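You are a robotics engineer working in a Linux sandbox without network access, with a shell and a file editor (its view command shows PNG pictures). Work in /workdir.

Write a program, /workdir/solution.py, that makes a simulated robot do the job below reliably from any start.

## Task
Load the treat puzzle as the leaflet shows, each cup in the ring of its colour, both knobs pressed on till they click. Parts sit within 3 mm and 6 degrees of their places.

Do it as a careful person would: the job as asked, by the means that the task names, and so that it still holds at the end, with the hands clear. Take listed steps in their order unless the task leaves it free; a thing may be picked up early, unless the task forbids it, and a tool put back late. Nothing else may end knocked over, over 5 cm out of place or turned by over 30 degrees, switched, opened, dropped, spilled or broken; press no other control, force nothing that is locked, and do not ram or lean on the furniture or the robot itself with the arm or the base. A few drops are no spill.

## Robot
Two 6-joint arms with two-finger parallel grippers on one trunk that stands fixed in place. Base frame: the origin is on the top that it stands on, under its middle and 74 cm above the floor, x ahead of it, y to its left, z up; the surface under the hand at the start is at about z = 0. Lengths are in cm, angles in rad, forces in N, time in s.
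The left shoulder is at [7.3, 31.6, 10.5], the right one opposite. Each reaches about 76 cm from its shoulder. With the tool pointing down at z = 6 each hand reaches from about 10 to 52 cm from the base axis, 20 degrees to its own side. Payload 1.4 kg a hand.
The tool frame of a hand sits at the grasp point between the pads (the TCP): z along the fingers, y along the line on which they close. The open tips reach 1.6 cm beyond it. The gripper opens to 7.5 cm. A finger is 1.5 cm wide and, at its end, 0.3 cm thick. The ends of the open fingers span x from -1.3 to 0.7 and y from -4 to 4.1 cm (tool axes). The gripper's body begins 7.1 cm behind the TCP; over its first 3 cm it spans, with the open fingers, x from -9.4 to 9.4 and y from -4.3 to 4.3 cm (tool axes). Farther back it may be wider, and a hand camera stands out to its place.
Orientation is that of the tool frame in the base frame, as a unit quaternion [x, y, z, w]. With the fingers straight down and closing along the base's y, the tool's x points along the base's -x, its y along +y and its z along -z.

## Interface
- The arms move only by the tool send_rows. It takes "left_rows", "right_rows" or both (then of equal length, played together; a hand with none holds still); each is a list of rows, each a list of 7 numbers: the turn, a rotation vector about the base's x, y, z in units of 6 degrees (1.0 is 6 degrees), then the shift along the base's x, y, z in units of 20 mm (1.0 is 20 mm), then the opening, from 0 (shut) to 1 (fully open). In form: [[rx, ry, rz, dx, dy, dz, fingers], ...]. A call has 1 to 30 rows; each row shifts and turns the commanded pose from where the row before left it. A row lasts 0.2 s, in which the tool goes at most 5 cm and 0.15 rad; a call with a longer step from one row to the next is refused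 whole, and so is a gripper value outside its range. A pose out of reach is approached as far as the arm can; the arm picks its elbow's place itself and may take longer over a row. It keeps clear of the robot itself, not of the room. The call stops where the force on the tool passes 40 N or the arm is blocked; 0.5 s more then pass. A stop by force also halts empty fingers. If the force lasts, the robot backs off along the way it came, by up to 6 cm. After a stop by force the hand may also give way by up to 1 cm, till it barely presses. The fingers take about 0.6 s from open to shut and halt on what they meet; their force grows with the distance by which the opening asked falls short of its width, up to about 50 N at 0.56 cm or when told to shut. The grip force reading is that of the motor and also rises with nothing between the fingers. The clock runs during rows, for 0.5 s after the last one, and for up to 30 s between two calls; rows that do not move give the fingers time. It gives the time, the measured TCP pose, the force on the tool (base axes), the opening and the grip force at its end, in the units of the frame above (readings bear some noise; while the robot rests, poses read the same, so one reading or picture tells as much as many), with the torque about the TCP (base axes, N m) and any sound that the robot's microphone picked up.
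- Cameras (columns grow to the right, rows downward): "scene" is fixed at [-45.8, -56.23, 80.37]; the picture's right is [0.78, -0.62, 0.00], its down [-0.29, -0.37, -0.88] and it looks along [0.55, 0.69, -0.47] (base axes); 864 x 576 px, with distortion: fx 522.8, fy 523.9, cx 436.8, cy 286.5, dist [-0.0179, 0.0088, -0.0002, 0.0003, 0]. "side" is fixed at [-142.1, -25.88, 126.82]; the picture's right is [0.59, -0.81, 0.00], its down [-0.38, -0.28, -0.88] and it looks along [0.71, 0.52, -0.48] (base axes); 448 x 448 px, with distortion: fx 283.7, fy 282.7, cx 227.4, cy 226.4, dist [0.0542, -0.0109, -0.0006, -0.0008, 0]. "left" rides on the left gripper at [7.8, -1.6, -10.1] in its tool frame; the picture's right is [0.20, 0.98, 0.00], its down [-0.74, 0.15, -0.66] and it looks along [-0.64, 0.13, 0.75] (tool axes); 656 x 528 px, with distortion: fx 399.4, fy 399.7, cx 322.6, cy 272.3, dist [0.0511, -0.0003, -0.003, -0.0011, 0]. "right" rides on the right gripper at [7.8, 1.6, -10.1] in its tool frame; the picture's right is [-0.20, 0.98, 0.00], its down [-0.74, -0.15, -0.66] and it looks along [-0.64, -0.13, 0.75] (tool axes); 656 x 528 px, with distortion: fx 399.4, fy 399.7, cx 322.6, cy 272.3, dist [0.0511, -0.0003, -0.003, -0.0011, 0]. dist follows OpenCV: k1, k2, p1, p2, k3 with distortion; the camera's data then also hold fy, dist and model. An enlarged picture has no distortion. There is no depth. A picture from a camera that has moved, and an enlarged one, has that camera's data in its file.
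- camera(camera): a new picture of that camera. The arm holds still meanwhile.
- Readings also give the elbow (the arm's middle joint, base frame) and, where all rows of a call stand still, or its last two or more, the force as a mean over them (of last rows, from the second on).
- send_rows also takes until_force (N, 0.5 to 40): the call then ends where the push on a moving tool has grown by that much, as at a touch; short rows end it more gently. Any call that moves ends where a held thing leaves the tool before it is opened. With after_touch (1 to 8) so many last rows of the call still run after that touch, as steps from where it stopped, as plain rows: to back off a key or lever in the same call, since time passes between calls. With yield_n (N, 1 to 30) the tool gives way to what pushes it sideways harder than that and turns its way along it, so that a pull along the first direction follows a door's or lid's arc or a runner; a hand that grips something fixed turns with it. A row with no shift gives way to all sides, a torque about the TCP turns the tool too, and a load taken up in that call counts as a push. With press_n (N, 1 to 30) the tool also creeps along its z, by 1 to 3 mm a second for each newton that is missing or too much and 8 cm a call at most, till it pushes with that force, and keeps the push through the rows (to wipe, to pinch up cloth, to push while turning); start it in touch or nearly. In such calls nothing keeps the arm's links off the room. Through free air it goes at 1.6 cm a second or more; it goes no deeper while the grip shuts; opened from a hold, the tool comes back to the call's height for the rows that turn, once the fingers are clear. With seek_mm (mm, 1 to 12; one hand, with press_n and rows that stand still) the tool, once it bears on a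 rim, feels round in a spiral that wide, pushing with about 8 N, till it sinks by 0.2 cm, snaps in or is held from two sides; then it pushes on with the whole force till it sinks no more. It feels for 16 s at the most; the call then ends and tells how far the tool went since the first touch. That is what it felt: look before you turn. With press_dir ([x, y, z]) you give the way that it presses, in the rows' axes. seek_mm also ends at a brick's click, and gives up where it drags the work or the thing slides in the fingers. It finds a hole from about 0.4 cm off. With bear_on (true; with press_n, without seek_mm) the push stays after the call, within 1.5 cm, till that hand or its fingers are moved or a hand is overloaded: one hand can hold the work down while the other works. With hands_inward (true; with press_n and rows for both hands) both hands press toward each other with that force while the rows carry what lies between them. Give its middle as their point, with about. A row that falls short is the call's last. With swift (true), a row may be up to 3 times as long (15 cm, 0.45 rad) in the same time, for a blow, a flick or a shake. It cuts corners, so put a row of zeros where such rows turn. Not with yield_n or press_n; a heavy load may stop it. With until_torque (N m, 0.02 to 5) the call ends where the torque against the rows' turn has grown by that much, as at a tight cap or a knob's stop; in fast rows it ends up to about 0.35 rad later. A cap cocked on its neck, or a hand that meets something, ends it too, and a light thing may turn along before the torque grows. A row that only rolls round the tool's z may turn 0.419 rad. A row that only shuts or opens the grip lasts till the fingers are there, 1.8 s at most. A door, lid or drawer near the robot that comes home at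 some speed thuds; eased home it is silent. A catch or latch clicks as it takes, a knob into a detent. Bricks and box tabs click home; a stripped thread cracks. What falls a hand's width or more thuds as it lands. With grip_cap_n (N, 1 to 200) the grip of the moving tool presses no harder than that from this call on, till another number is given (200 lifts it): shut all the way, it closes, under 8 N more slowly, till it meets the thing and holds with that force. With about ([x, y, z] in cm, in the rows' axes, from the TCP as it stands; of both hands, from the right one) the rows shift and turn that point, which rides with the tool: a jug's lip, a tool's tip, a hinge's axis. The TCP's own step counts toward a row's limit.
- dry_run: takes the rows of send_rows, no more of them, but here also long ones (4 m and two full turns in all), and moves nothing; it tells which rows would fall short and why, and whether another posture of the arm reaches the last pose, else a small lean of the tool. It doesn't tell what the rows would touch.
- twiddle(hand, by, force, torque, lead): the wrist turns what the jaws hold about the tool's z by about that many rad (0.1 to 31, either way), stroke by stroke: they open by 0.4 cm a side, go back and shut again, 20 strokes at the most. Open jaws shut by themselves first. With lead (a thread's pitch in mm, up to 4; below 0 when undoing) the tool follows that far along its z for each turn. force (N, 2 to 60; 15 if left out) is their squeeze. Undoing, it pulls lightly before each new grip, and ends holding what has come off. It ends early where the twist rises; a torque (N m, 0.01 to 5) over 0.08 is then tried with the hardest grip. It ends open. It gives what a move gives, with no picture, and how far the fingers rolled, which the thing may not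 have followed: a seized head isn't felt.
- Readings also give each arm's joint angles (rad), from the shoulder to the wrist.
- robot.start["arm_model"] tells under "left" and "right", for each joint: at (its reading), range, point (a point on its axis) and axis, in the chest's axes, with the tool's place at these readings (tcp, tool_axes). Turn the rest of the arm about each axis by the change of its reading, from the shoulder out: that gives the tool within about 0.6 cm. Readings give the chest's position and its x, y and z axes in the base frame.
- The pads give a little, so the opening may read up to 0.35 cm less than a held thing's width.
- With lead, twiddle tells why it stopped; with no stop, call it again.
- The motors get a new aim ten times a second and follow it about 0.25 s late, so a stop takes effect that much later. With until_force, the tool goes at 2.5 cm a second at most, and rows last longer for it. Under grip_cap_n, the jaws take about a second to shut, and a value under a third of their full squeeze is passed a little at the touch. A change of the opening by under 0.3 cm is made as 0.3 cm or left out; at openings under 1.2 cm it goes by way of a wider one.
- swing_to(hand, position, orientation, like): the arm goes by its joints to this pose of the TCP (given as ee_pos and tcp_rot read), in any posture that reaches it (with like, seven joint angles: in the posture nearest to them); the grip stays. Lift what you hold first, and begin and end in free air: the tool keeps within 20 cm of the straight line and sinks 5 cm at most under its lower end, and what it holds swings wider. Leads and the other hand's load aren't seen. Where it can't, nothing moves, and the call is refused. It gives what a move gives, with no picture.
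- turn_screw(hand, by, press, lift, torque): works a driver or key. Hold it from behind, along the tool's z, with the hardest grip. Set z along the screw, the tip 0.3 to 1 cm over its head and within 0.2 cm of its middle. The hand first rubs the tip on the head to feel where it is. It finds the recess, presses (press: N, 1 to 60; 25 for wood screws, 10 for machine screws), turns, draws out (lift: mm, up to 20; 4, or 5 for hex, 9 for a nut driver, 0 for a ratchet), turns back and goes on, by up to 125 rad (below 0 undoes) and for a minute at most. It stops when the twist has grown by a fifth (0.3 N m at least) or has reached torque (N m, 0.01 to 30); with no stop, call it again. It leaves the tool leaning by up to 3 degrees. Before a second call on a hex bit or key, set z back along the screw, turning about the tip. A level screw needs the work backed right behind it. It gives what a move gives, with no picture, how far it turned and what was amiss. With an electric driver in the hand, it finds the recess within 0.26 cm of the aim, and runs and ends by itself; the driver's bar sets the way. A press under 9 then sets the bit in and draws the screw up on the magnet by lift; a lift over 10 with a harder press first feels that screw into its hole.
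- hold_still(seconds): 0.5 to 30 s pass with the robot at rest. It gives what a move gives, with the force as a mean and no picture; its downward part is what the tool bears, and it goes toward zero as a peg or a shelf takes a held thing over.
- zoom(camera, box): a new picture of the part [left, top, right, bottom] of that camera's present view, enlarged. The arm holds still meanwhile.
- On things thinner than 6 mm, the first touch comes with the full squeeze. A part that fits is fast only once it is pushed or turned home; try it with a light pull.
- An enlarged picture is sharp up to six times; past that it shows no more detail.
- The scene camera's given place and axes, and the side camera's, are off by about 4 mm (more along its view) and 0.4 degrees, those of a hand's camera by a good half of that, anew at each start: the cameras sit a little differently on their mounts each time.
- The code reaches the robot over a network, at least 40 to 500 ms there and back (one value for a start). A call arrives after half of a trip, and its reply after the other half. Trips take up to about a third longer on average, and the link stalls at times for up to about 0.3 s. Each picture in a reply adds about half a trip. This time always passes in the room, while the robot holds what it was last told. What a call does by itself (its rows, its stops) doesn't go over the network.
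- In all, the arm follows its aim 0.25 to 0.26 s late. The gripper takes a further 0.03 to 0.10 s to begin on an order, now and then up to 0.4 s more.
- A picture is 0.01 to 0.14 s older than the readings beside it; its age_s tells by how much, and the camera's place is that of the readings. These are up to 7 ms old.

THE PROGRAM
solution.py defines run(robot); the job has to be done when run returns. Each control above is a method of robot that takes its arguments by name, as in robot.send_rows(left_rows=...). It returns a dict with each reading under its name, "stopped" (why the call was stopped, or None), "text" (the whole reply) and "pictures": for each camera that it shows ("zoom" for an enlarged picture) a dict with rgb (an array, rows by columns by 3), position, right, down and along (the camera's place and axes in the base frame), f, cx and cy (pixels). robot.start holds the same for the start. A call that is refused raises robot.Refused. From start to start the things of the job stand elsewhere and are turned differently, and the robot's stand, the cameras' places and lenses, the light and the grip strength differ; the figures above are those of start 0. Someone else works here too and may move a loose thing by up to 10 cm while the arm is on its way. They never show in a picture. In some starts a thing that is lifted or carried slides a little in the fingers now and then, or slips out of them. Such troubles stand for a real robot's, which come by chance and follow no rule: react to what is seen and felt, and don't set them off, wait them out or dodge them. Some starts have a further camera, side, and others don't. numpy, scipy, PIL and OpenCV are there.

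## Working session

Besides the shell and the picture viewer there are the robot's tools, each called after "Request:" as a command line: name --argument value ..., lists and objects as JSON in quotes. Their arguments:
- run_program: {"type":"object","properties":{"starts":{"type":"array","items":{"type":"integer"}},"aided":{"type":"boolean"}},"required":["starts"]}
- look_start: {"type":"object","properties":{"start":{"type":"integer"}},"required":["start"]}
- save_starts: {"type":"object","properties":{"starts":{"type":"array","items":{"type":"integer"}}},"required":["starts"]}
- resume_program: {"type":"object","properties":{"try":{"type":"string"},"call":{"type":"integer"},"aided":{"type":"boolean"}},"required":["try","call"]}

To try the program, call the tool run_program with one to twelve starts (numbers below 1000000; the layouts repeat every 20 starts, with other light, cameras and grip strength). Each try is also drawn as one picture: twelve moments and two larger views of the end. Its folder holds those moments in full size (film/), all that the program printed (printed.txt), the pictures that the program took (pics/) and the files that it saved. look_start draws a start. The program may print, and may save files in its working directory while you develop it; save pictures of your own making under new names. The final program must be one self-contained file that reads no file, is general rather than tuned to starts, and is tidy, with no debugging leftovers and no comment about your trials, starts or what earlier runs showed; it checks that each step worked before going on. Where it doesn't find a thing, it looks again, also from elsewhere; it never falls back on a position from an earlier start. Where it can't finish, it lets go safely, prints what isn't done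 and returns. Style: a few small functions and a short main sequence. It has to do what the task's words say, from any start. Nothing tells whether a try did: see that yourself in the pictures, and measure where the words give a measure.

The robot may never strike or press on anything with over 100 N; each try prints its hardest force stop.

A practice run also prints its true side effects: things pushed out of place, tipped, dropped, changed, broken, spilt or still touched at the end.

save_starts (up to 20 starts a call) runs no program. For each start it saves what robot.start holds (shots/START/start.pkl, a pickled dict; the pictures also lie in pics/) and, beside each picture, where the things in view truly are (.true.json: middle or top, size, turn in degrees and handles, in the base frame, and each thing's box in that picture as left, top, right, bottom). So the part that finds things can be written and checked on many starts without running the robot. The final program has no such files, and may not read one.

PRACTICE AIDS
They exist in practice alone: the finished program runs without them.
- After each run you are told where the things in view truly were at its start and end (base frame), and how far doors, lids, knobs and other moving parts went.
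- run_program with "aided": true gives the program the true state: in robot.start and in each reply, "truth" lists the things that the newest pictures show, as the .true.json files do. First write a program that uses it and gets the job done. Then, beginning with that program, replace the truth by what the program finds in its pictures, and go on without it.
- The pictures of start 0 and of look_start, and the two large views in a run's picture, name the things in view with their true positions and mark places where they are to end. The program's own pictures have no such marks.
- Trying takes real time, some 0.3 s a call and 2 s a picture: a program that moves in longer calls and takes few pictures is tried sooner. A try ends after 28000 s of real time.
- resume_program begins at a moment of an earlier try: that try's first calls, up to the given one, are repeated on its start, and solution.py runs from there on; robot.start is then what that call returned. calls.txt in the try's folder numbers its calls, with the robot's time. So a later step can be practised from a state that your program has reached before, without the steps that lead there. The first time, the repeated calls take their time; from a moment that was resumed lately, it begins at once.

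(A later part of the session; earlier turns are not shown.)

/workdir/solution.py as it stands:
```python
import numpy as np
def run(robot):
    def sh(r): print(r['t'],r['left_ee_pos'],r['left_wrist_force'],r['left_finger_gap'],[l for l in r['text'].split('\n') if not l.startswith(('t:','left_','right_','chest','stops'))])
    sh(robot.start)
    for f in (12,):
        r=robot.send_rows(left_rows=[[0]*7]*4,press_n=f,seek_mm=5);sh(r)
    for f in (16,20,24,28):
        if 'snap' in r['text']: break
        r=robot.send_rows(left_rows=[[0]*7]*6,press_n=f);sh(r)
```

View /tmp/a.png

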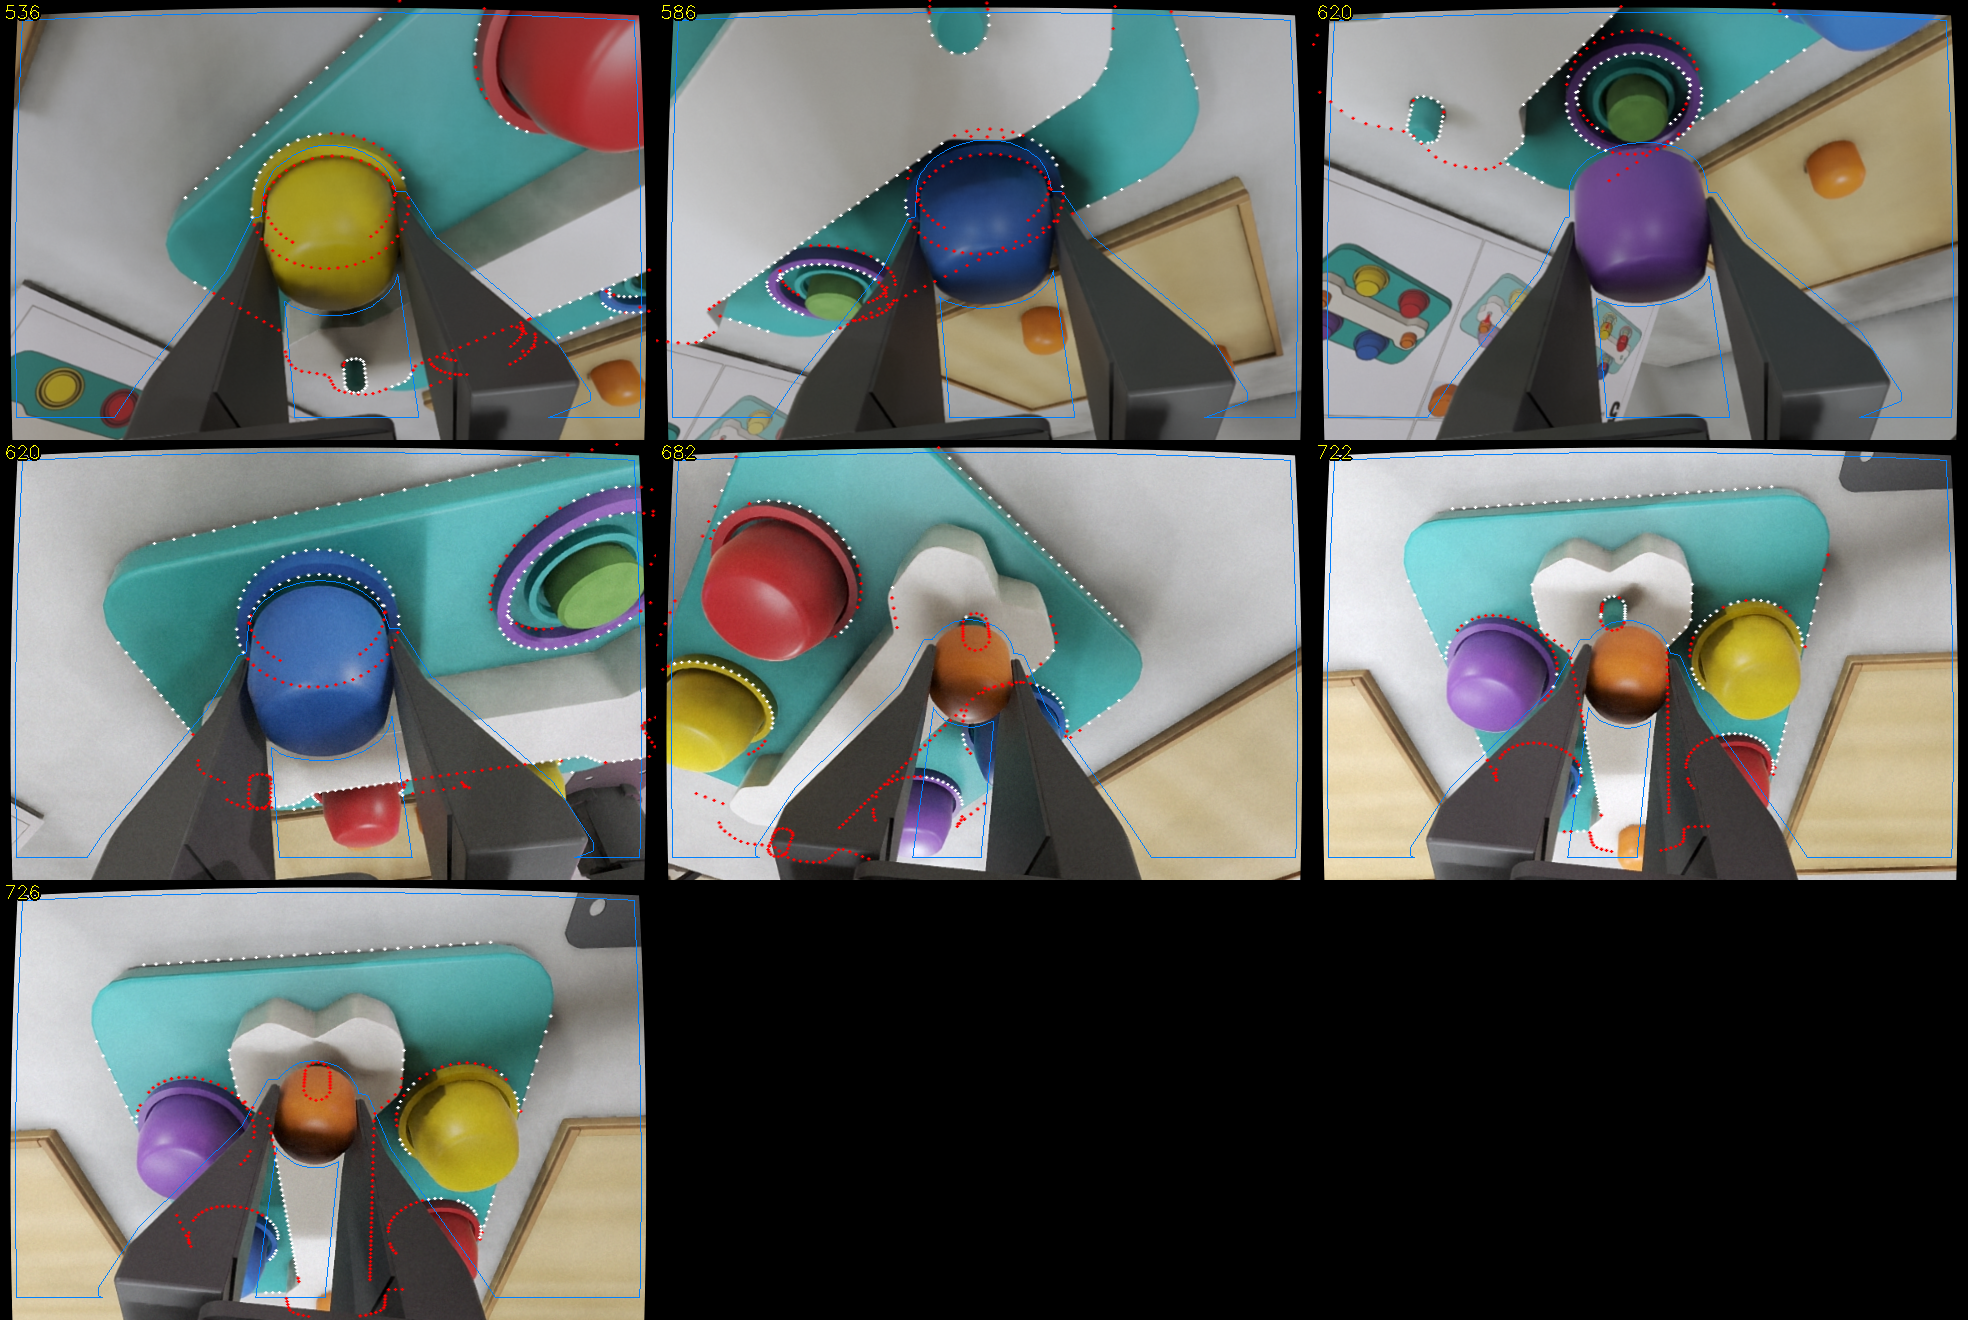

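```bash
cd /workdir && ls . src dev runs && wc -l src/* && cat dev/build.sh && cat src/a_head.py src/b_vision.py
```

```text
.:
__pycache__
dev
pics
runs
shots
solution.py
src
start0
v

dev:
S.py
base0.py
big.pkl
build.sh
c1.py
cal.pkl
cal1.py
cal2.py
cal3.py
cal4.py
cal5.py
data.py
ds.py
e1.py
e2.py
ed.py
f1.py
f2.py
f3.py
f4.py
g1.py
g2.py
g3.py
g4.py
g5.py
hooks.py
j1.py
k1.py
kin0.py
lib0.py
lib1.py
mock.py
mont.py
rr.py
t1.py
t2.py
t3.py
t4.py
tab.py
util.py
vis0.py
x1.py
x2.py

runs:
002_start1
003_start1
004_start0
004_start13
004_start16
004_start2
005_start10
006_start15
006_start7
007_start1
007_start13
007_start8
008_start8
009_start8
010_start8
011_start1
011_start8
012_start1
012_start2
012_start8
012_start9
013_start8
013_start9
014_start9

src:
a_head.py
b_vision.py
c_find.py
d_arm.py
e_table.py
f_plan.py
g_look.py
h_steps.py
  183 src/a_head.py
  243 src/b_vision.py
   88 src/c_find.py
  183 src/d_arm.py
  157 src/e_table.py
  106 src/f_plan.py
   68 src/g_look.py
  251 src/h_steps.py
 1279 total
#!/bin/bash
# usage: build.sh [extra files...]  -> solution.py ; without extras: final build
cd /workdir
if [ $# = 0 ]; then cat src/[a-y]_*.py | grep -v '#DEV$' > solution.py; else cat src/[a-y]_*.py "$@" > solution.py; fi
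python3 -m py_compile solution.py
"""Loads the treat puzzle: liver treats, mint treats, bone cover, cups, lock knobs.

The arms' readings are some millimetres and degrees off, so every grasp and every fit is steered
by the hand cameras: outline models of the parts are matched to the pictures, and a part and its
place are measured in the same picture. Lengths are in cm, angles in rad; poses are 4 x 4 matrices.
"""
import re
from contextlib import suppress
from copy import copy
from dataclasses import dataclass, replace
from functools import cache
from itertools import islice, product

import cv2
import numpy as np
from numpy.linalg import inv, norm
from scipy.spatial.transform import Rotation

UP = np.array([0.0, 0.0, 1.0])
DEG = np.pi / 180

# ---------------------------------------------------------------- the puzzle

PLATE_HALF, PLATE_FOOT, PLATE_TOP, PLATE_BEVEL = (12.2, 10.0), 0.38, 1.8, 0.035
RING_OUTER, RING_INNER, RING_HEIGHT = 2.9, 2.5, 0.72
RINGS = {"red": (-4.6, -6.6), "yellow": (4.6, -6.6), "blue": (-4.6, 6.6), "purple": (4.6, 6.6)}
WELLS = ((-4.4, 0.0), (0.0, 0.0), (4.4, 0.0))
POST_X, POST_RADIUS, POST_TOP = 8.8, 0.5, 5.7
BONE_TOP, BONE_SHAFT, BONE_NECK, BONE_HOLE = 2.6, 2.3, 6.7, 0.58
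BONE_QUARTER = ((10.42, 0.0), (11.1, 1.35), (11.08, 1.9), (10.65, 2.75), (10.35, 3.13), (9.9, 3.37),
                (8.0, 3.37), (7.6, 3.13), (BONE_NECK, BONE_SHAFT), (0.0, BONE_SHAFT))
TRAY_FLOOR = 0.8

# Turned parts, as (radius, height) from the foot up.
TREAT_PROFILE = ((1.15, 0.0), (1.3, 0.15), (1.3, 1.35), (1.15, 1.5))
CUP_PROFILE = ((2.35, 0.0), (2.35, 2.2), (1.9, 3.62))
POST_PROFILE = ((POST_RADIUS, PLATE_TOP + BONE_TOP), (POST_RADIUS, POST_TOP - 0.15), (0.37, POST_TOP))
RING_PROFILE = ((RING_OUTER, 0.0), (RING_OUTER, RING_HEIGHT))
KNOB_PROFILE = ((1.4, 0.0), (1.4, 1.68), (1.18, 2.13), (0.55, 2.5))

# Colours, as ranges of (lowest hue, highest hue, least saturation, most saturation).
COLOURS = {
    "teal": [(150, 197, 0.2, 1)],
    "blue": [(203, 250, 0.17, 1)],
    "purple": [(254, 342, 0.2, 1)],
    "red": [(-17, 7, 0.35, 1), (7, 13, 0.66, 1)],
    "liver": [(7, 23.5, 0.33, 0.72)],
    "orange": [(15, 37, 0.63, 1)],
    "yellow": [(38, 58, 0.57, 1), (48, 58, 0.38, 1)],
    "mint": [(58, 135, 0.33, 1)],
}


@dataclass(frozen=True)
class Kind:
    name: str
    colour: str
    profile: tuple      # empty for the bone
    width: float        # between the pads
    height: float
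    tips: float = 0     # how high over its foot the fingertips take it
    squeeze: float = 0  # N
    entry: float = 0    # how high over its seat it meets its rim or post

    @property
    def opening(self):
        return self.width + 1.4


LIVER, MINT = (Kind(f"{colour} treat", colour, TREAT_PROFILE, 2.6, 1.5, 0.55, 5, 0.45)
               for colour in ("liver", "mint"))
CUPS = [Kind(f"{colour} cup", colour, CUP_PROFILE, 4.7, 3.8, 1.1, 15, RING_HEIGHT) for colour in RINGS]
KNOB = Kind("knob", "orange", KNOB_PROFILE, 2.8, 2.5, 0.55, 40, POST_TOP - PLATE_TOP - BONE_TOP)
BONE = Kind("bone", "white", (), 2 * BONE_SHAFT, BONE_TOP, 0.9, 40, POST_TOP - PLATE_TOP)
RING = Kind("ring", "", RING_PROFILE, 2 * RING_OUTER, RING_HEIGHT)
POST = Kind("post", "teal", POST_PROFILE, 2 * POST_RADIUS, POST_TOP)
KINDS = (LIVER, MINT, BONE, *CUPS, KNOB)

# The leaflet's steps in their order: each part with its seat in the base's frame.
STEPS = ([(LIVER, (x, y, PLATE_TOP)) for x, y in WELLS]
         + [(MINT, (x, y, PLATE_TOP)) for x, y in RINGS.values()]
         + [(BONE, (0.0, 0.0, PLATE_TOP))]
         + [(cup, (*RINGS[cup.colour], PLATE_TOP)) for cup in CUPS]
         + [(KNOB, (x, 0.0, PLATE_TOP + BONE_TOP)) for x in (-POST_X, POST_X)])

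ATTEMPTS = 12

# ---------------------------------------------------------------- the robot

FOOT = {"left": np.array([6.0, 30.0, 0.0]), "right": np.array([6.0, -30.0, 0.0])}
SHOULDER, UPPER_ARM, FOREARM, WRIST = (2.0, 0.0, 10.5), 26.4, 25.22, 7.4
HAND = np.array([4.4, 0.0, 16.63])      # from the wrist's middle to the TCP, tool axes
WRIST_MIDDLES, WRIST_LIMITS = np.array([0.24, 0, 0]), np.array([1.53, 1.53, 2.05])
FRICTION = np.array([4, 8, 8, 4, 4, 5]) / 1000      # how far an aim must lead to move a joint
OPEN, TIP, PAD = 7.5, 1.6, 0.45         # the widest gap; the tips beyond the TCP; the grip behind the tips
GAMMA = 2.2
CARRY_HEIGHT, LOOKOUT_HEIGHT, WORK_FRONT = 10.3, 12.5, 37.0
# Corners of a finger in tool axes, with y counted from its pad: down the back, up the pad's far side.
FINGER = np.array([(0.75, 2.32, -5.0), (0.71, 0.74, -1.15), (0.65, 0.28, TIP), (0.65, 0.0, TIP),
                   (-0.62, 0.0, TIP), (-4.49, 0.17, -3.0)])


# ---------------------------------------------------------------- geometry

def turn(vector):
    return cv2.Rodrigues(np.asarray(vector, float))[0]


def turn_vector(rotation):
    return Rotation.from_matrix(rotation).as_rotvec()


def turn_between(a, b):
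    return turn_vector(b[:3, :3] @ a[:3, :3].T)


def pose(position=(0, 0, 0), rotation=np.eye(3)):
    result = np.eye(4)
    result[:3, :3], result[:3, 3] = rotation, position
    return result


def apply(frame, points):
    return np.asarray(points) @ frame[:3, :3].T + frame[:3, 3]


def shifted(frame, shift):
    return pose(shift) @ frame


def heading(vector):
    return np.arctan2(vector[1], vector[0])


def apart(a, b):
    return norm((a - b)[:2])


def swing(a, b):
    """The shortest turn, as a vector, that takes the unit vector a to b."""
    axis = np.cross(a, b)
    return axis * np.arctan2(norm(axis), a @ b) / (norm(axis) + 1e-12)


def hand_turn(bearing, tilt=0.0):
    """Fingers down and the camera facing the bearing; a tilt over 0 raises the camera."""
    return turn(bearing * UP) @ turn((0, np.pi + tilt, 0))


def tool_at(hand, joints):
    frame = pose(FOOT[hand])
    links = (SHOULDER, UPPER_ARM * UP, FOREARM * UP, WRIST * UP, (0, 0, 0), HAND)
    for axis, angle, link in zip(np.eye(3)[[2, 1, 1, 1, 0, 2]], joints, links):
        frame = frame @ pose(rotation=turn(axis * angle)) @ pose(link)
    return frame


def joints_at(hand, tool):
    """The joint angles for a tool pose; out of reach, the elbow's comes out as 0."""
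    wrist = apply(tool, -HAND) - FOOT[hand]
    plane = turn(heading(wrist) * UP)
    axes = plane.T @ tool[:3, :3]
    pitch = np.arctan2(axes[0, 2], axes[2, 2]) % (2 * np.pi)
    last = turn((0, -pitch, 0)) @ axes
    span = plane.T @ wrist - SHOULDER - WRIST * turn((0, pitch, 0))[:, 2]
    elbow = np.arccos(np.clip((span @ span - UPPER_ARM ** 2 - FOREARM ** 2) / (2 * UPPER_ARM * FOREARM), -1, 1))
    shoulder = (np.arctan2(span[0], span[2])
                - np.arctan2(FOREARM * np.sin(elbow), UPPER_ARM + FOREARM * np.cos(elbow)))
    return np.array([heading(wrist), shoulder, elbow, pitch - shoulder - elbow,
                     np.arctan2(-last[1, 2], last[2, 2]), np.arctan2(-last[0, 1], last[0, 0])])


def in_reach(hand, tool):
    """The pose with the fingers leaning away from the arm's foot, if the stretched arm needs that."""
    outward = turn(turn(heading(tool[:3, 3] - FOOT[hand]) * UP) @ (0, -0.5 * DEG, 0))
    for _ in range(30):
        joints = joints_at(hand, tool)
        if joints[2] > 0.4 and joints[3] < WRIST_MIDDLES[0] + WRIST_LIMITS[0] - 0.05:
            break
        tool = pose(tool[:3, 3], outward @ tool[:3, :3])
    return tool


# ---------------------------------------------------------------- outline models
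# An outline is a function of the eye's place in the thing's own frame. It lists stretches of
# (colour, points, tangents) that run anticlockwise round that colour as the eye sees it.

def spokes(count, first=0.0, last=2 * np.pi):
    angles = first + (last - first) * (np.arange(count) + 0.5) / count
    return np.c_[np.cos(angles), np.sin(angles), np.zeros(count)]


def wall(colour, points, outward, low, high, eye):
    """An upright wall shows its foot where it faces the eye and its top edge elsewhere."""
    heights = np.where(((eye - points) * outward).sum(1) > 0, low, high)
    return colour, points + heights[:, None] * UP, np.cross(UP, outward)


def polyline(colour, corners, count):
    steps = np.diff(corners, axis=0)
    ends = np.cumsum(norm(steps, axis=1))
    along = (np.arange(count) + 0.5) / count * ends[-1]
    leg = np.searchsorted(ends, along)
    tangents = steps[leg] / norm(steps[leg], axis=1)[:, None]
    return colour, corners[leg + 1] - (ends[leg] - along)[:, None] * tangents, tangents


@cache
def mesh_of(kind):
    if kind is BONE:
        return np.array([(a * x, b * y, z) for x, y in BONE_QUARTER
                         for a in (-1, 1) for b in (-1, 1) for z in (0, BONE_TOP)])
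    return np.vstack([radius * spokes(40) + height * UP for radius, height in kind.profile])


def turned_outline(kind, count=72):
    mesh = mesh_of(kind)

    def outline(eye):
        rays = (mesh - eye) @ turn(swing(-UP, -eye / norm(eye)))
        hull = cv2.convexHull(np.float32(-100 * rays[:, :2] / rays[:, 2:]), returnPoints=False)[:, 0]
        return [polyline(kind.colour, mesh[np.r_[hull, hull[0]]], count)]
    return outline


def base_outline(eye):
    stretches = []
    for colour, (x, y) in RINGS.items():
        for radius, side in ((RING_OUTER, 1), (RING_INNER, -1)):
            stretches.append(wall(colour, (x, y, 0) + radius * spokes(48), side * spokes(48),
                                  PLATE_TOP, PLATE_TOP + RING_HEIGHT, eye))
    half = np.r_[PLATE_HALF, 0]
    for out in spokes(4, -45 * DEG, 315 * DEG):
        edge = out * half + np.outer(np.linspace(-1, 1, 28), np.cross(UP, out) * (half - 2.7))
        if (eye - edge[0]) @ out < 0:
            edge = edge - PLATE_BEVEL * out
        stretches.append(wall("teal", edge, np.tile(out, (28, 1)), PLATE_FOOT, PLATE_TOP - PLATE_BEVEL, eye))
    return stretches


def bone_outline(_eye):
    """The edges of the bone's top face, and its two holes."""
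    quarter = np.array([(x, y, BONE_TOP) for x, y in BONE_QUARTER])
    half = np.vstack([quarter, quarter[-2::-1] * (-1, 1, 1)])
    hole = BONE_HOLE * spokes(24) + BONE_TOP * UP
    return [stretch for end in (1, -1) for stretch in (
        polyline("white", half * (end, end, 1), 70),
        ("dark", hole + (end * POST_X, 0, 0), np.cross(UP, spokes(24))))]


def cover_outline(eye):
    """What the fitted bone adds to the base's outline: its far edges, and the posts against it."""
    stretches = []
    for colour, points, tangents in bone_outline(eye)[::2]:
        far = ((eye - points) * np.cross(tangents, UP)).sum(1) < 0
        stretches.append((colour, points[far] + PLATE_TOP * UP, tangents[far]))
    for foot in np.outer((-POST_X, POST_X), (1, 0, 0)):
        (colour, points, tangents), = turned_outline(POST, 24)(eye - foot)
        stretches.append((colour, points + foot, tangents))
    return stretches


def in_sight(points, eye, pillars):
    """Which points no upright cylinder (x, y, radius, top) hides from the eye."""
    rises = pillars[:, 3] - points[:, None, 2]
    runs = ((eye - points)[:, :2] / (eye - points)[:, 2:])[:, None]
    toward = pillars[:, :2] - points[:, None, :2]
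    nearest = np.clip((toward * runs).sum(2) / (runs ** 2).sum(2), 0, rises)
    return ((rises < 0.05) | (norm(toward - nearest[..., None] * runs, axis=2) > pillars[:, 2] + 0.17)).all(1)


def finger_corners(gap):
    finger = FINGER + (0, gap / 2, 0)
    return finger, finger[::-1] * (1, -1, 1)


def fingers_outline(_eye):
    return [stretch for corners in finger_corners(OPEN)
            for stretch in (polyline("dark", corners, 60), polyline("dark", corners[2:4], 3))]


# ---------------------------------------------------------------- seeing

@dataclass
class Match:
    pose: np.ndarray
    hits: int       # outline points that lie on an edge in the picture
    share: float    # their share of the points in view


class View:
    """A hand camera's picture: undistorted, white-balanced and with the gripper masked."""

    def __init__(self, picture, tool, mount, gap=None):
        self.tool, self.camera = tool, tool @ mount
        self.lens = np.array([[picture["f"], 0, picture["cx"]],
                              [0, picture.get("fy", picture["f"]), picture["cy"]], [0, 0, 1]])
        layers = np.dstack([picture["rgb"], np.ones(picture["rgb"].shape[:2])]).astype(np.float32)
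        layers = cv2.undistort(layers, self.lens, np.array(picture.get("dist", [0] * 5), float))
        self.clear = self._clear(layers[..., 3], gap)
        self.rgb = self._balanced(layers[..., :3] / 255)
        self.light = self.rgb ** GAMMA
        self.hsv = cv2.cvtColor(cv2.GaussianBlur(self.rgb, (0, 0), 0.9), cv2.COLOR_RGB2HSV)
        self.masks = {}

    def _clear(self, filled, gap):
        clear = np.uint8(filled > 0.99)
        if gap is not None:
            for corners, order in zip(finger_corners(gap), (1, -1)):
                pixels = self.project(apply(self.tool, corners))[::order]
                root = np.vstack([pixels[[0, 1, 4, 5]], pixels[0] + (order * 40, 60), pixels[5] + (0, 60)])
                for piece in (pixels[1:], root):
                    cv2.fillConvexPoly(clear, cv2.convexHull(np.int32(np.rint(piece))), 0)
            clear[int(0.8 * len(clear)):] = 0
        return cv2.erode(clear, np.ones((9, 9)), borderValue=0).astype(np.float32)

    def _balanced(self, rgb):
        few = rgb[::3, ::3][self.clear[::3, ::3] > 0]
        pale = few[(few.min(1) > 0.79 * few.max(1)) & (few.max(1) > 0.4)]
        self.white = np.median(pale, axis=0) if len(pale) > 100 else np.full(3, 0.65)
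        return np.float32(rgb * self.white.mean() / self.white)

    def correct(self, tool):
        """Takes a better pose of the hand, and gives the change."""
        change = tool @ inv(self.tool)
        self.tool, self.camera = tool, change @ self.camera
        return change

    def without(self, things):
        """The same view with what these things hide left out."""
        view = copy(self)
        view.clear = self.clear.copy()
        for piece in [piece for thing in things for piece in thing.pieces()]:
            if apply(inv(self.camera), piece)[:, 2].min() > 1:
                hull = cv2.convexHull(np.int32(self.project(piece)))
                cv2.polylines(cv2.fillConvexPoly(view.clear, hull, 0), [hull], True, 0, 7)
        return view

    def shows(self, place):
        around = self.project(place + np.vstack([2 * spokes(8), [UP]]))
        return norm(place - self.camera[:3, 3]) < 33 and self.sample(self.clear, around[None]).min() > 0.5

    def mask(self, colour):
        if colour not in self.masks:
            hue, saturation, value = cv2.split(self.hsv)
            if colour == "dark":
                mask = value < 0.72 * cv2.dilate(value, np.ones((25, 25)))
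            elif colour == "white":
                mask = (saturation < 0.15) & (value > 0.5 * self.white.mean())
            else:
                mask = np.any([((hue - a) % 360 < b - a) & (saturation > low) & (saturation <= high)
                               for a, b, low, high in COLOURS[colour]], axis=0)
            self.masks[colour] = np.float32(mask)
        return self.masks[colour]

    def project(self, points):
        rays = apply(inv(self.camera), points) @ self.lens.T
        return rays[..., :2] / np.maximum(rays[..., 2:], 0.1)

    def ground(self, pixel, height):
        """Where the pixel's ray meets the level plane at that height."""
        ray = self.camera[:3, :3] @ inv(self.lens) @ (*pixel, 1)
        return self.camera[:3, 3] + ray * (height - self.camera[2, 3]) / min(ray[2], -0.05)

    @staticmethod
    def sample(image, pixels):
        pixels = np.float32(np.clip(pixels, -100, 5000))
        return cv2.remap(image, pixels[..., 0], pixels[..., 1], cv2.INTER_LINEAR)

    def edges(self, colours, pixels, normals, reach):
        """How far along each normal its colour ends, whether it does, and whether that is in view."""
        steps = np.arange(-reach - 4.5, reach + 5)
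        lines = pixels[:, None] + steps[:, None] * normals[:, None]
        inside = np.zeros(lines.shape[:2])
        for colour in set(colours):
            inside[colours == colour] = self.sample(self.mask(colour), lines[colours == colour])
        windows = np.lib.stride_tricks.sliding_window_view
        ending = windows(inside, 10, axis=1) @ np.array([1, 1, 1, 1, 0, 0, -1, -1, -1, -1]) / 4
        change = windows(self.sample(self.rgb, lines), 10, axis=1)[..., 3:7] @ (0.5, 0.5, -0.5, -0.5)
        score = norm(change, axis=2) * ending * (ending > 0.3) * self.sample(self.clear, lines)[:, 5:-4]
        offsets = np.arange(-reach, reach + 1.0)
        best = offsets[np.argmax(score / (1 + 2 * (offsets / reach) ** 2), axis=1)]
        for _ in range(2):
            fine = best[:, None] + np.arange(-2.75, 3, 0.5)
            shades = self.sample(self.light, pixels[:, None] + fine[..., None] * normals[:, None])
            shades = shades - shades[:, -2:].mean(1, keepdims=True)
            full = shades[:, :2].mean(1, keepdims=True)
            best = best + np.clip((shades * full).sum(2) / ((full ** 2).sum(2) + 1e-6), 0, 1).sum(1) / 2 - 3
        return best, score.max(1) > 0.03, self.sample(self.clear, pixels[:, None])[:, 0] > 0.5

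    def observe(self, outline, frame, reach):
        stretches = outline(apply(inv(frame), self.camera[:3, 3]))
        colours = np.concatenate([[colour] * len(points) for colour, points, _ in stretches])
        points, tangents = (np.vstack([stretch[k] for stretch in stretches]) for k in (1, 2))
        pixels = self.project(apply(frame, points))
        along = self.project(apply(frame, points + 0.01 * tangents)) - pixels
        normals = np.c_[-along[:, 1], along[:, 0]] / (norm(along, axis=1)[:, None] + 1e-9)
        return (points, pixels, normals, *self.edges(colours, pixels, normals, reach))

    def match(self, outline, guess, slack, reach=20):
        """Moves a guessed pose till the outline lies on the picture's edges.

        slack tells how far the guess may be off: three turns and three shifts in its own axes.
        """
        def moved(change):
            return guess @ pose(change[3:] * slack[3:], turn(change[:3] * slack[:3]))

        change = np.zeros(6)
        for width in [w for w in (60, 45, 32, 32, 20, 20, 12, 8, 5, 3, 3) if w <= reach]:
            points, pixels, normals, offsets, found, _ = self.observe(outline, moved(change), width)
            goals = (pixels + offsets[:, None] * normals)[found]

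            def misses(change):
                return ((self.project(apply(moved(change), points[found])) - goals) * normals[found]).sum(1)

            for _ in range(3):
                miss = misses(change)
                slopes = np.array([misses(change + 0.01 * axis) - miss for axis in np.eye(6)]) / 0.01
                weights = 1 / ((width / 3) ** 2 + 2 * miss ** 2)
                change -= np.linalg.solve(slopes * weights @ slopes.T + np.eye(6),
                                          slopes @ (weights * miss) + change)
        *_, offsets, found, in_view = self.observe(outline, moved(change), 3)
        hits = int(np.sum(found & in_view & (abs(offsets) < 1.5)))
        return Match(moved(change), hits, hits / max(in_view.sum(), 1))
```

```bash
cd /workdir && cat src/c_find.py src/d_arm.py
```

```text
def slack(lean, spin, shift, rise):
    return np.array([lean * DEG, lean * DEG, spin * DEG, shift, shift, rise])


def outline_of(kind):
    return bone_outline if kind is BONE else turned_outline(kind)


def camera_mount(picture, tool):
    """The camera's pose on its hand, set right by where the open fingers show."""
    axes = Rotation.from_matrix(np.c_[picture["right"], picture["down"], picture["along"]]).as_matrix()
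    given = inv(tool) @ pose(picture["position"], axes)
    fingers = View(picture, np.eye(4), given).match(fingers_outline, np.eye(4), slack(0.3, 0.3, 0.4, 0.4), 32)
    return inv(fingers.pose) @ given if fingers.share > 0.5 else given


def guess_base(view):
    """The pose at which the plate and its coloured rings best fit a top view of the picture."""
    def grid(count):
        return np.dstack([*np.mgrid[-count:count + 1, -count:count + 1] / 2, np.zeros((2 * count + 1,) * 2)])

    floor, patch = grid(70) + view.tool[:3, 3] * (1, 1, 0), grid(32)
    pixels = view.project(floor + PLATE_TOP * UP)
    clear = view.sample(view.clear, pixels)
    tops = {colour: view.sample(view.mask(colour), pixels) * clear for colour in ("teal", *RINGS)}
    band = np.float32(abs(norm(patch, axis=2) - RING_OUTER) < 0.9)
    rings = {colour: cv2.filter2D(tops[colour], -1, band) for colour in RINGS}
    peaks = []
    for rotation in [turn(yaw * DEG * UP) for yaw in range(0, 360, 6)]:
        beyond = (abs(patch @ rotation)[..., :2] - PLATE_HALF).max(2)
        score = cv2.filter2D(tops["teal"] - 0.3 * clear, -1, np.float32(beyond < 0))
        for colour, centre in RINGS.items():
            score += 5 * np.roll(rings[colour], np.rint(-2 * rotation[:2, :2] @ centre).astype(int), (0, 1))
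        peaks.append((score.max(), pose(floor.reshape(-1, 3)[score.argmax()], rotation)))
    return max(peaks, key=lambda peak: peak[0])[1]


def blobs(view, colour, radius, height):
    """Where patches of a colour lie that are about as thick as a ball of that radius."""
    mask = cv2.morphologyEx(np.uint8(view.mask(colour) * view.clear), cv2.MORPH_CLOSE, np.ones((5, 5)))
    depth = cv2.GaussianBlur(cv2.distanceTransform(mask, cv2.DIST_L2, 5), (0, 0), 1.5)
    rows, columns = np.nonzero((depth > 2) & (depth == cv2.dilate(depth, np.ones((15, 15)))))
    places = []
    for thickness, *pixel in sorted(zip(depth[rows, columns], columns, rows), reverse=True):
        place = view.ground(pixel, height)
        size = thickness * apply(inv(view.camera), place)[2] / view.lens[0, 0] / radius
        if 0.4 < size < 1.6 and all(norm(place - other) > 2 * radius for other in places):
            places.append(place)
    return places


def find_turned(view, trusted, kind):
    """Treats, cups or knobs: upright, else leaning, upside down or on their side."""
    outline, found = outline_of(kind), []
    for middle in blobs(view, kind.colour, (kind.width + kind.height) / 4, TRAY_FLOOR + kind.height / 2):
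        def attempt(lean, leeway):
            guess = pose(middle, turn(lean)) @ pose(-kind.height / 2 * UP)
            return trusted.match(outline, guess, slack(leeway, 0, 1, 1), 32)

        best = attempt((0, 0, 0), 1)
        if best.share < 0.8 and best.hits > 12:
            leans = [(0, 0, 0), (np.pi, 0, 0), *np.pi / 2 * spokes(8)]
            other = max((attempt(lean, 12) for lean in leans), key=lambda match: match.hits)
            if other.share > max(0.8, best.share + 0.15):
                best = other
        if kind.profile is TREAT_PROFILE and best.pose[2, 2] < 0:
            best.pose = best.pose @ pose(kind.height * UP, turn((np.pi, 0, 0)))
        found.append(best)
    return [match for match in found if match.share > 0.65]


def find_bone(view):
    """Looks for a hole, then for the way in which the bone runs from it."""
    found = []
    for hole in blobs(view, "dark", BONE_HOLE, TRAY_FLOOR + BONE_TOP):
        if view.sample(view.mask("white") * (1 - view.mask("dark")),
                       view.project(hole + 1.15 * spokes(16))[None]).mean() > 0.9:
            guesses = [pose(hole, turn(yaw * DEG * UP)) @ pose((POST_X, 0, -BONE_TOP)) for yaw in range(0, 360, 8)]
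            guesses.sort(key=lambda guess: -view.observe(bone_outline, guess, 12)[4].sum())
            found += [view.match(bone_outline, guess, slack(2, 5, 1, 1)) for guess in guesses[:2]]
    return sorted((m for m in found if m.share > 0.5 and m.hits > 50), key=lambda m: m.hits)[-1:]


def find(view, trusted, kind):
    """Looks for parts all over the view, and matches them where its edges are trusted."""
    return find_bone(view) if kind is BONE else find_turned(view, trusted, kind)


# ---------------------------------------------------------------- an arm

class Setback(Exception):
    """A step did not work; it may be tried again."""


def lifted(tool):
    return shifted(tool, max(CARRY_HEIGHT - tool[2, 3], 0) * UP)


class Arm:
    """Moves one arm. Poses are true ones: the readings' lean and sag are taken out."""

    def __init__(self, robot, hand):
        self.robot, self.hand = robot, hand
        self.error, self.sightings = np.zeros(3), 0     # lean along and across the arm, and sag
        self.lags = np.array([-FRICTION, FRICTION])     # how far each joint trails its aim, either way
        self.play = np.zeros(6)                         # where each aim stands between these lags
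        self.opening, self.clicked = OPEN, False
        self.held, self.parking = None, None            # a part in tool axes, and the pose to put it down at
        self.read(robot.start)
        self.mount = camera_mount(robot.start["pictures"][hand], self.reading)
        self.regain_aim()

    def read(self, reply):
        rotation = Rotation.from_quat(reply[f"{self.hand}_tcp_rot"]).as_matrix()
        self.reading = pose(reply[f"{self.hand}_ee_pos"], rotation)
        self.gap, self.posture = reply[f"{self.hand}_finger_gap"], reply[f"{self.hand}_joint angles"]
        self.force = np.array(reply[f"{self.hand}_wrist_force"])  #DEV
        self.clicked |= bool(re.search("heard:.*(click|snap)", reply["text"]))

    def corrected(self, frame, sign=1):
        lean = turn(heading(frame[:3, 3] - FOOT[self.hand]) * UP) @ (*self.error[:2], 0)
        return pose(frame[:3, 3] + sign * self.error[2] * UP, turn(sign * lean) @ frame[:3, :3])

    @property
    def tool(self):
        return self.corrected(self.reading)

    def leeway(self, tool):
        """How far the joint that is nearest to its limit is from it, in that pose."""
        joints = joints_at(self.hand, self.corrected(tool, -1))
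        return min((joints[2] - 0.3) / 2, 2.8 - joints[2], *(WRIST_LIMITS - abs(joints[3:] - WRIST_MIDDLES)))

    def learn_level(self, base):
        """The base lies level on the table, so the way it seems to lie shows the readings' error."""
        place = self.tool[:3, 3]
        lean = turn(-heading(place - FOOT[self.hand]) * UP) @ swing(base[:3, 2], UP)
        self.sightings += 1
        self.error += np.r_[lean[:2], apply(inv(base), place)[2] - place[2]] / min(self.sightings, 4)

    def look(self):
        picture = self.robot.camera(camera=self.hand)["pictures"][self.hand]
        keep(self)  #DEV
        return View(picture, self.tool, self.mount, self.gap)

    def rows(self, aims):
        rows = [[*turn_between(a, b) / (6 * DEG), *(b - a)[:3, 3] / 2, self.opening / OPEN]
                for a, b in zip([self.aim, *aims], aims)]
        return {f"{self.hand}_rows": np.array(rows).tolist()}

    def send(self, aims, **options):
        limit = (self.lags[1] - self.lags[0]) / 2
        for change in np.diff([joints_at(self.hand, aim) for aim in (self.aim, *aims)], axis=0):
            self.play = np.clip(self.play + change, -limit, limit)
        for first in range(0, len(aims), 30):
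            batch = aims[first:first + 30]
            reply = self.robot.send_rows(**self.rows(batch), **options)
            self.read(reply)
            self.aim = batch[-1]
            trouble = reply["stopped"] or ("out of reach" in reply["text"]) * "out of reach"
            if self.held and ("left the tool" in trouble or self.gap < self.held.kind.width - 1.2):
                trouble, self.held = f"the {self.held.kind.name} has slipped", None
            if trouble:
                self.regain_aim()
                raise Setback(trouble)

    def regain_aim(self):
        """Rows are relative; after a stop only a swing to where the arm is makes its aim known again."""
        self.aim = self.reading
        with suppress(self.robot.Refused):
            self.read(self.robot.swing_to(
                hand=self.hand, position=self.aim[:3, 3].tolist(), like=list(self.posture),
                orientation=Rotation.from_matrix(self.aim[:3, :3]).as_quat().tolist()))

    def check_free(self):
        strain(self)  #DEV
        if norm((self.aim - self.reading)[:3, 3]) > 2.5:
            self.regain_aim()
            raise Setback("something is in the hand's way")

    def path(self, stops, pace):
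        """Aims along lines that bend round the arm's foot, the hand turning the way its wrist allows."""
        aims, foot = [self.aim], FOOT[self.hand][:2]
        for stop in stops:
            a, b = aims[-1], in_reach(self.hand, self.corrected(stop, -1))
            change = joints_at(self.hand, b) - joints_at(self.hand, a)
            spin = change[0] - change[5]
            rest = turn_vector(a[:3, :3].T @ turn(-spin * UP) @ b[:3, :3])
            radius = min(norm(a[:2, 3] - foot), norm(b[:2, 3] - foot), 28)
            count = int(max(norm((b - a)[:3, 3]) / 2.5, (abs(spin) + norm(rest)) / 0.12) / pace) + 1
            for k in np.arange(1, count + 1) / count:
                place = a[:3, 3] + k * (b - a)[:3, 3]
                place[:2] = foot + (place[:2] - foot) * max(1, radius / norm(place[:2] - foot))
                aims.append(in_reach(self.hand, pose(place, turn(k * spin * UP) @ a[:3, :3] @ turn(k * rest))))
        return aims[1:]

    def can_pass(self, *stops):
        aims = self.path((lifted(self.tool), *stops), 5)[-30:]
        return "fall short" not in self.robot.dry_run(**self.rows(aims))["text"]

    def move(self, *stops, pace=1.0):
        self.send(self.path(stops, pace))
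        self.check_free()

    def travel(self, goal, opening=None):
        """Rises, and goes to over the goal."""
        if self.tool[2, 3] < CARRY_HEIGHT - 1:
            self.move(lifted(self.tool), pace=0.6)
        self.opening = opening or self.opening
        self.move(lifted(self.tool), lifted(goal))

    def nudge(self, shift, twist):
        """Makes a small move, with the aim going further by what the joints' friction takes."""
        now, aim = joints_at(self.hand, self.reading), joints_at(self.hand, self.aim)
        limit, lead = (self.lags[1] - self.lags[0]) / 2, shift

        def led(share):
            return pose(self.aim[:3, 3] + share * lead, turn(share * twist) @ self.aim[:3, :3])

        for _ in range(30):
            push = self.play + joints_at(self.hand, led(1)) - aim
            miss = shift - (tool_at(self.hand, now + push - np.clip(push, -limit, limit)) - self.reading)[:3, 3]
            if norm(miss * (1, 1, 0.3)) < 0.015:
                break
            lead = lead + 0.7 * miss
        count = 2 + int(norm(lead) / 0.3 + norm(twist) / 0.04)
        self.send([led(np.sin(np.pi / 2 * k / count)) for k in range(1, count + 1)])
        then = joints_at(self.hand, self.reading)
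        lags = np.clip(joints_at(self.hand, self.aim) - then, -3 * FRICTION, 3 * FRICTION)
        self.lags += 0.1 * (lags - self.lags) * (np.outer((-1, 1), then - now) > 0.003)

    def settle(self, goal, within=0.07, tries=5):
        """Brings the fingertips to a nearby pose as exactly as asked."""
        goal = self.corrected(goal, -1)
        for _ in range(tries):
            twist = turn_between(self.reading, goal)
            twist *= norm(twist) > 0.015
            shift = apply(goal, TIP * UP) - self.reading[:3, 3] - TIP * turn(twist) @ self.reading[:3, 2]
            if norm(shift * (1, 1, 0.4)) < within and not twist.any():
                return
            self.nudge(shift * (0.8 if norm(shift) < 0.2 else 1), twist)
            self.check_free()

    def lower(self, goal, step=0.3):
        """Goes straight down to the goal in short steps, or till something bears the hand."""
        free, stalls = self.aim, 0
        while (height := (self.tool - goal)[2, 3]) > 0.08:
            self.settle(shifted(goal, max(height - step, 0) * UP), within=0, tries=1)
            say("     lower", 10 * (self.tool - goal)[:3, 3], self.force, 10 * (self.aim - self.reading)[:3, 3])  #DEV
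            if height - (self.tool - goal)[2, 3] > 0.3 * min(step, height):
                free, stalls = self.aim, 0
            elif (stalls := stalls + 1) == 3:
                return self.send([free] * 2)

    def press(self, forces, **options):
        """Pushes along the fingers with one force after the other, till a click is heard."""
        for force in forces:
            if self.held and not self.clicked:
                with suppress(Setback):
                    self.send([self.aim] * 6, press_n=force, **options)
                say("   press", force, options, self.tool[:3, 3].round(2).tolist(), self.force, self.clicked)  #DEV
        self.regain_aim()

    def open(self, opening):
        self.opening, self.held = min(opening, OPEN), None
        self.send([self.aim] * 2)

    def shut(self, squeeze):
        self.opening = 0.0
        self.send([self.aim] * 3, grip_cap_n=squeeze)
```

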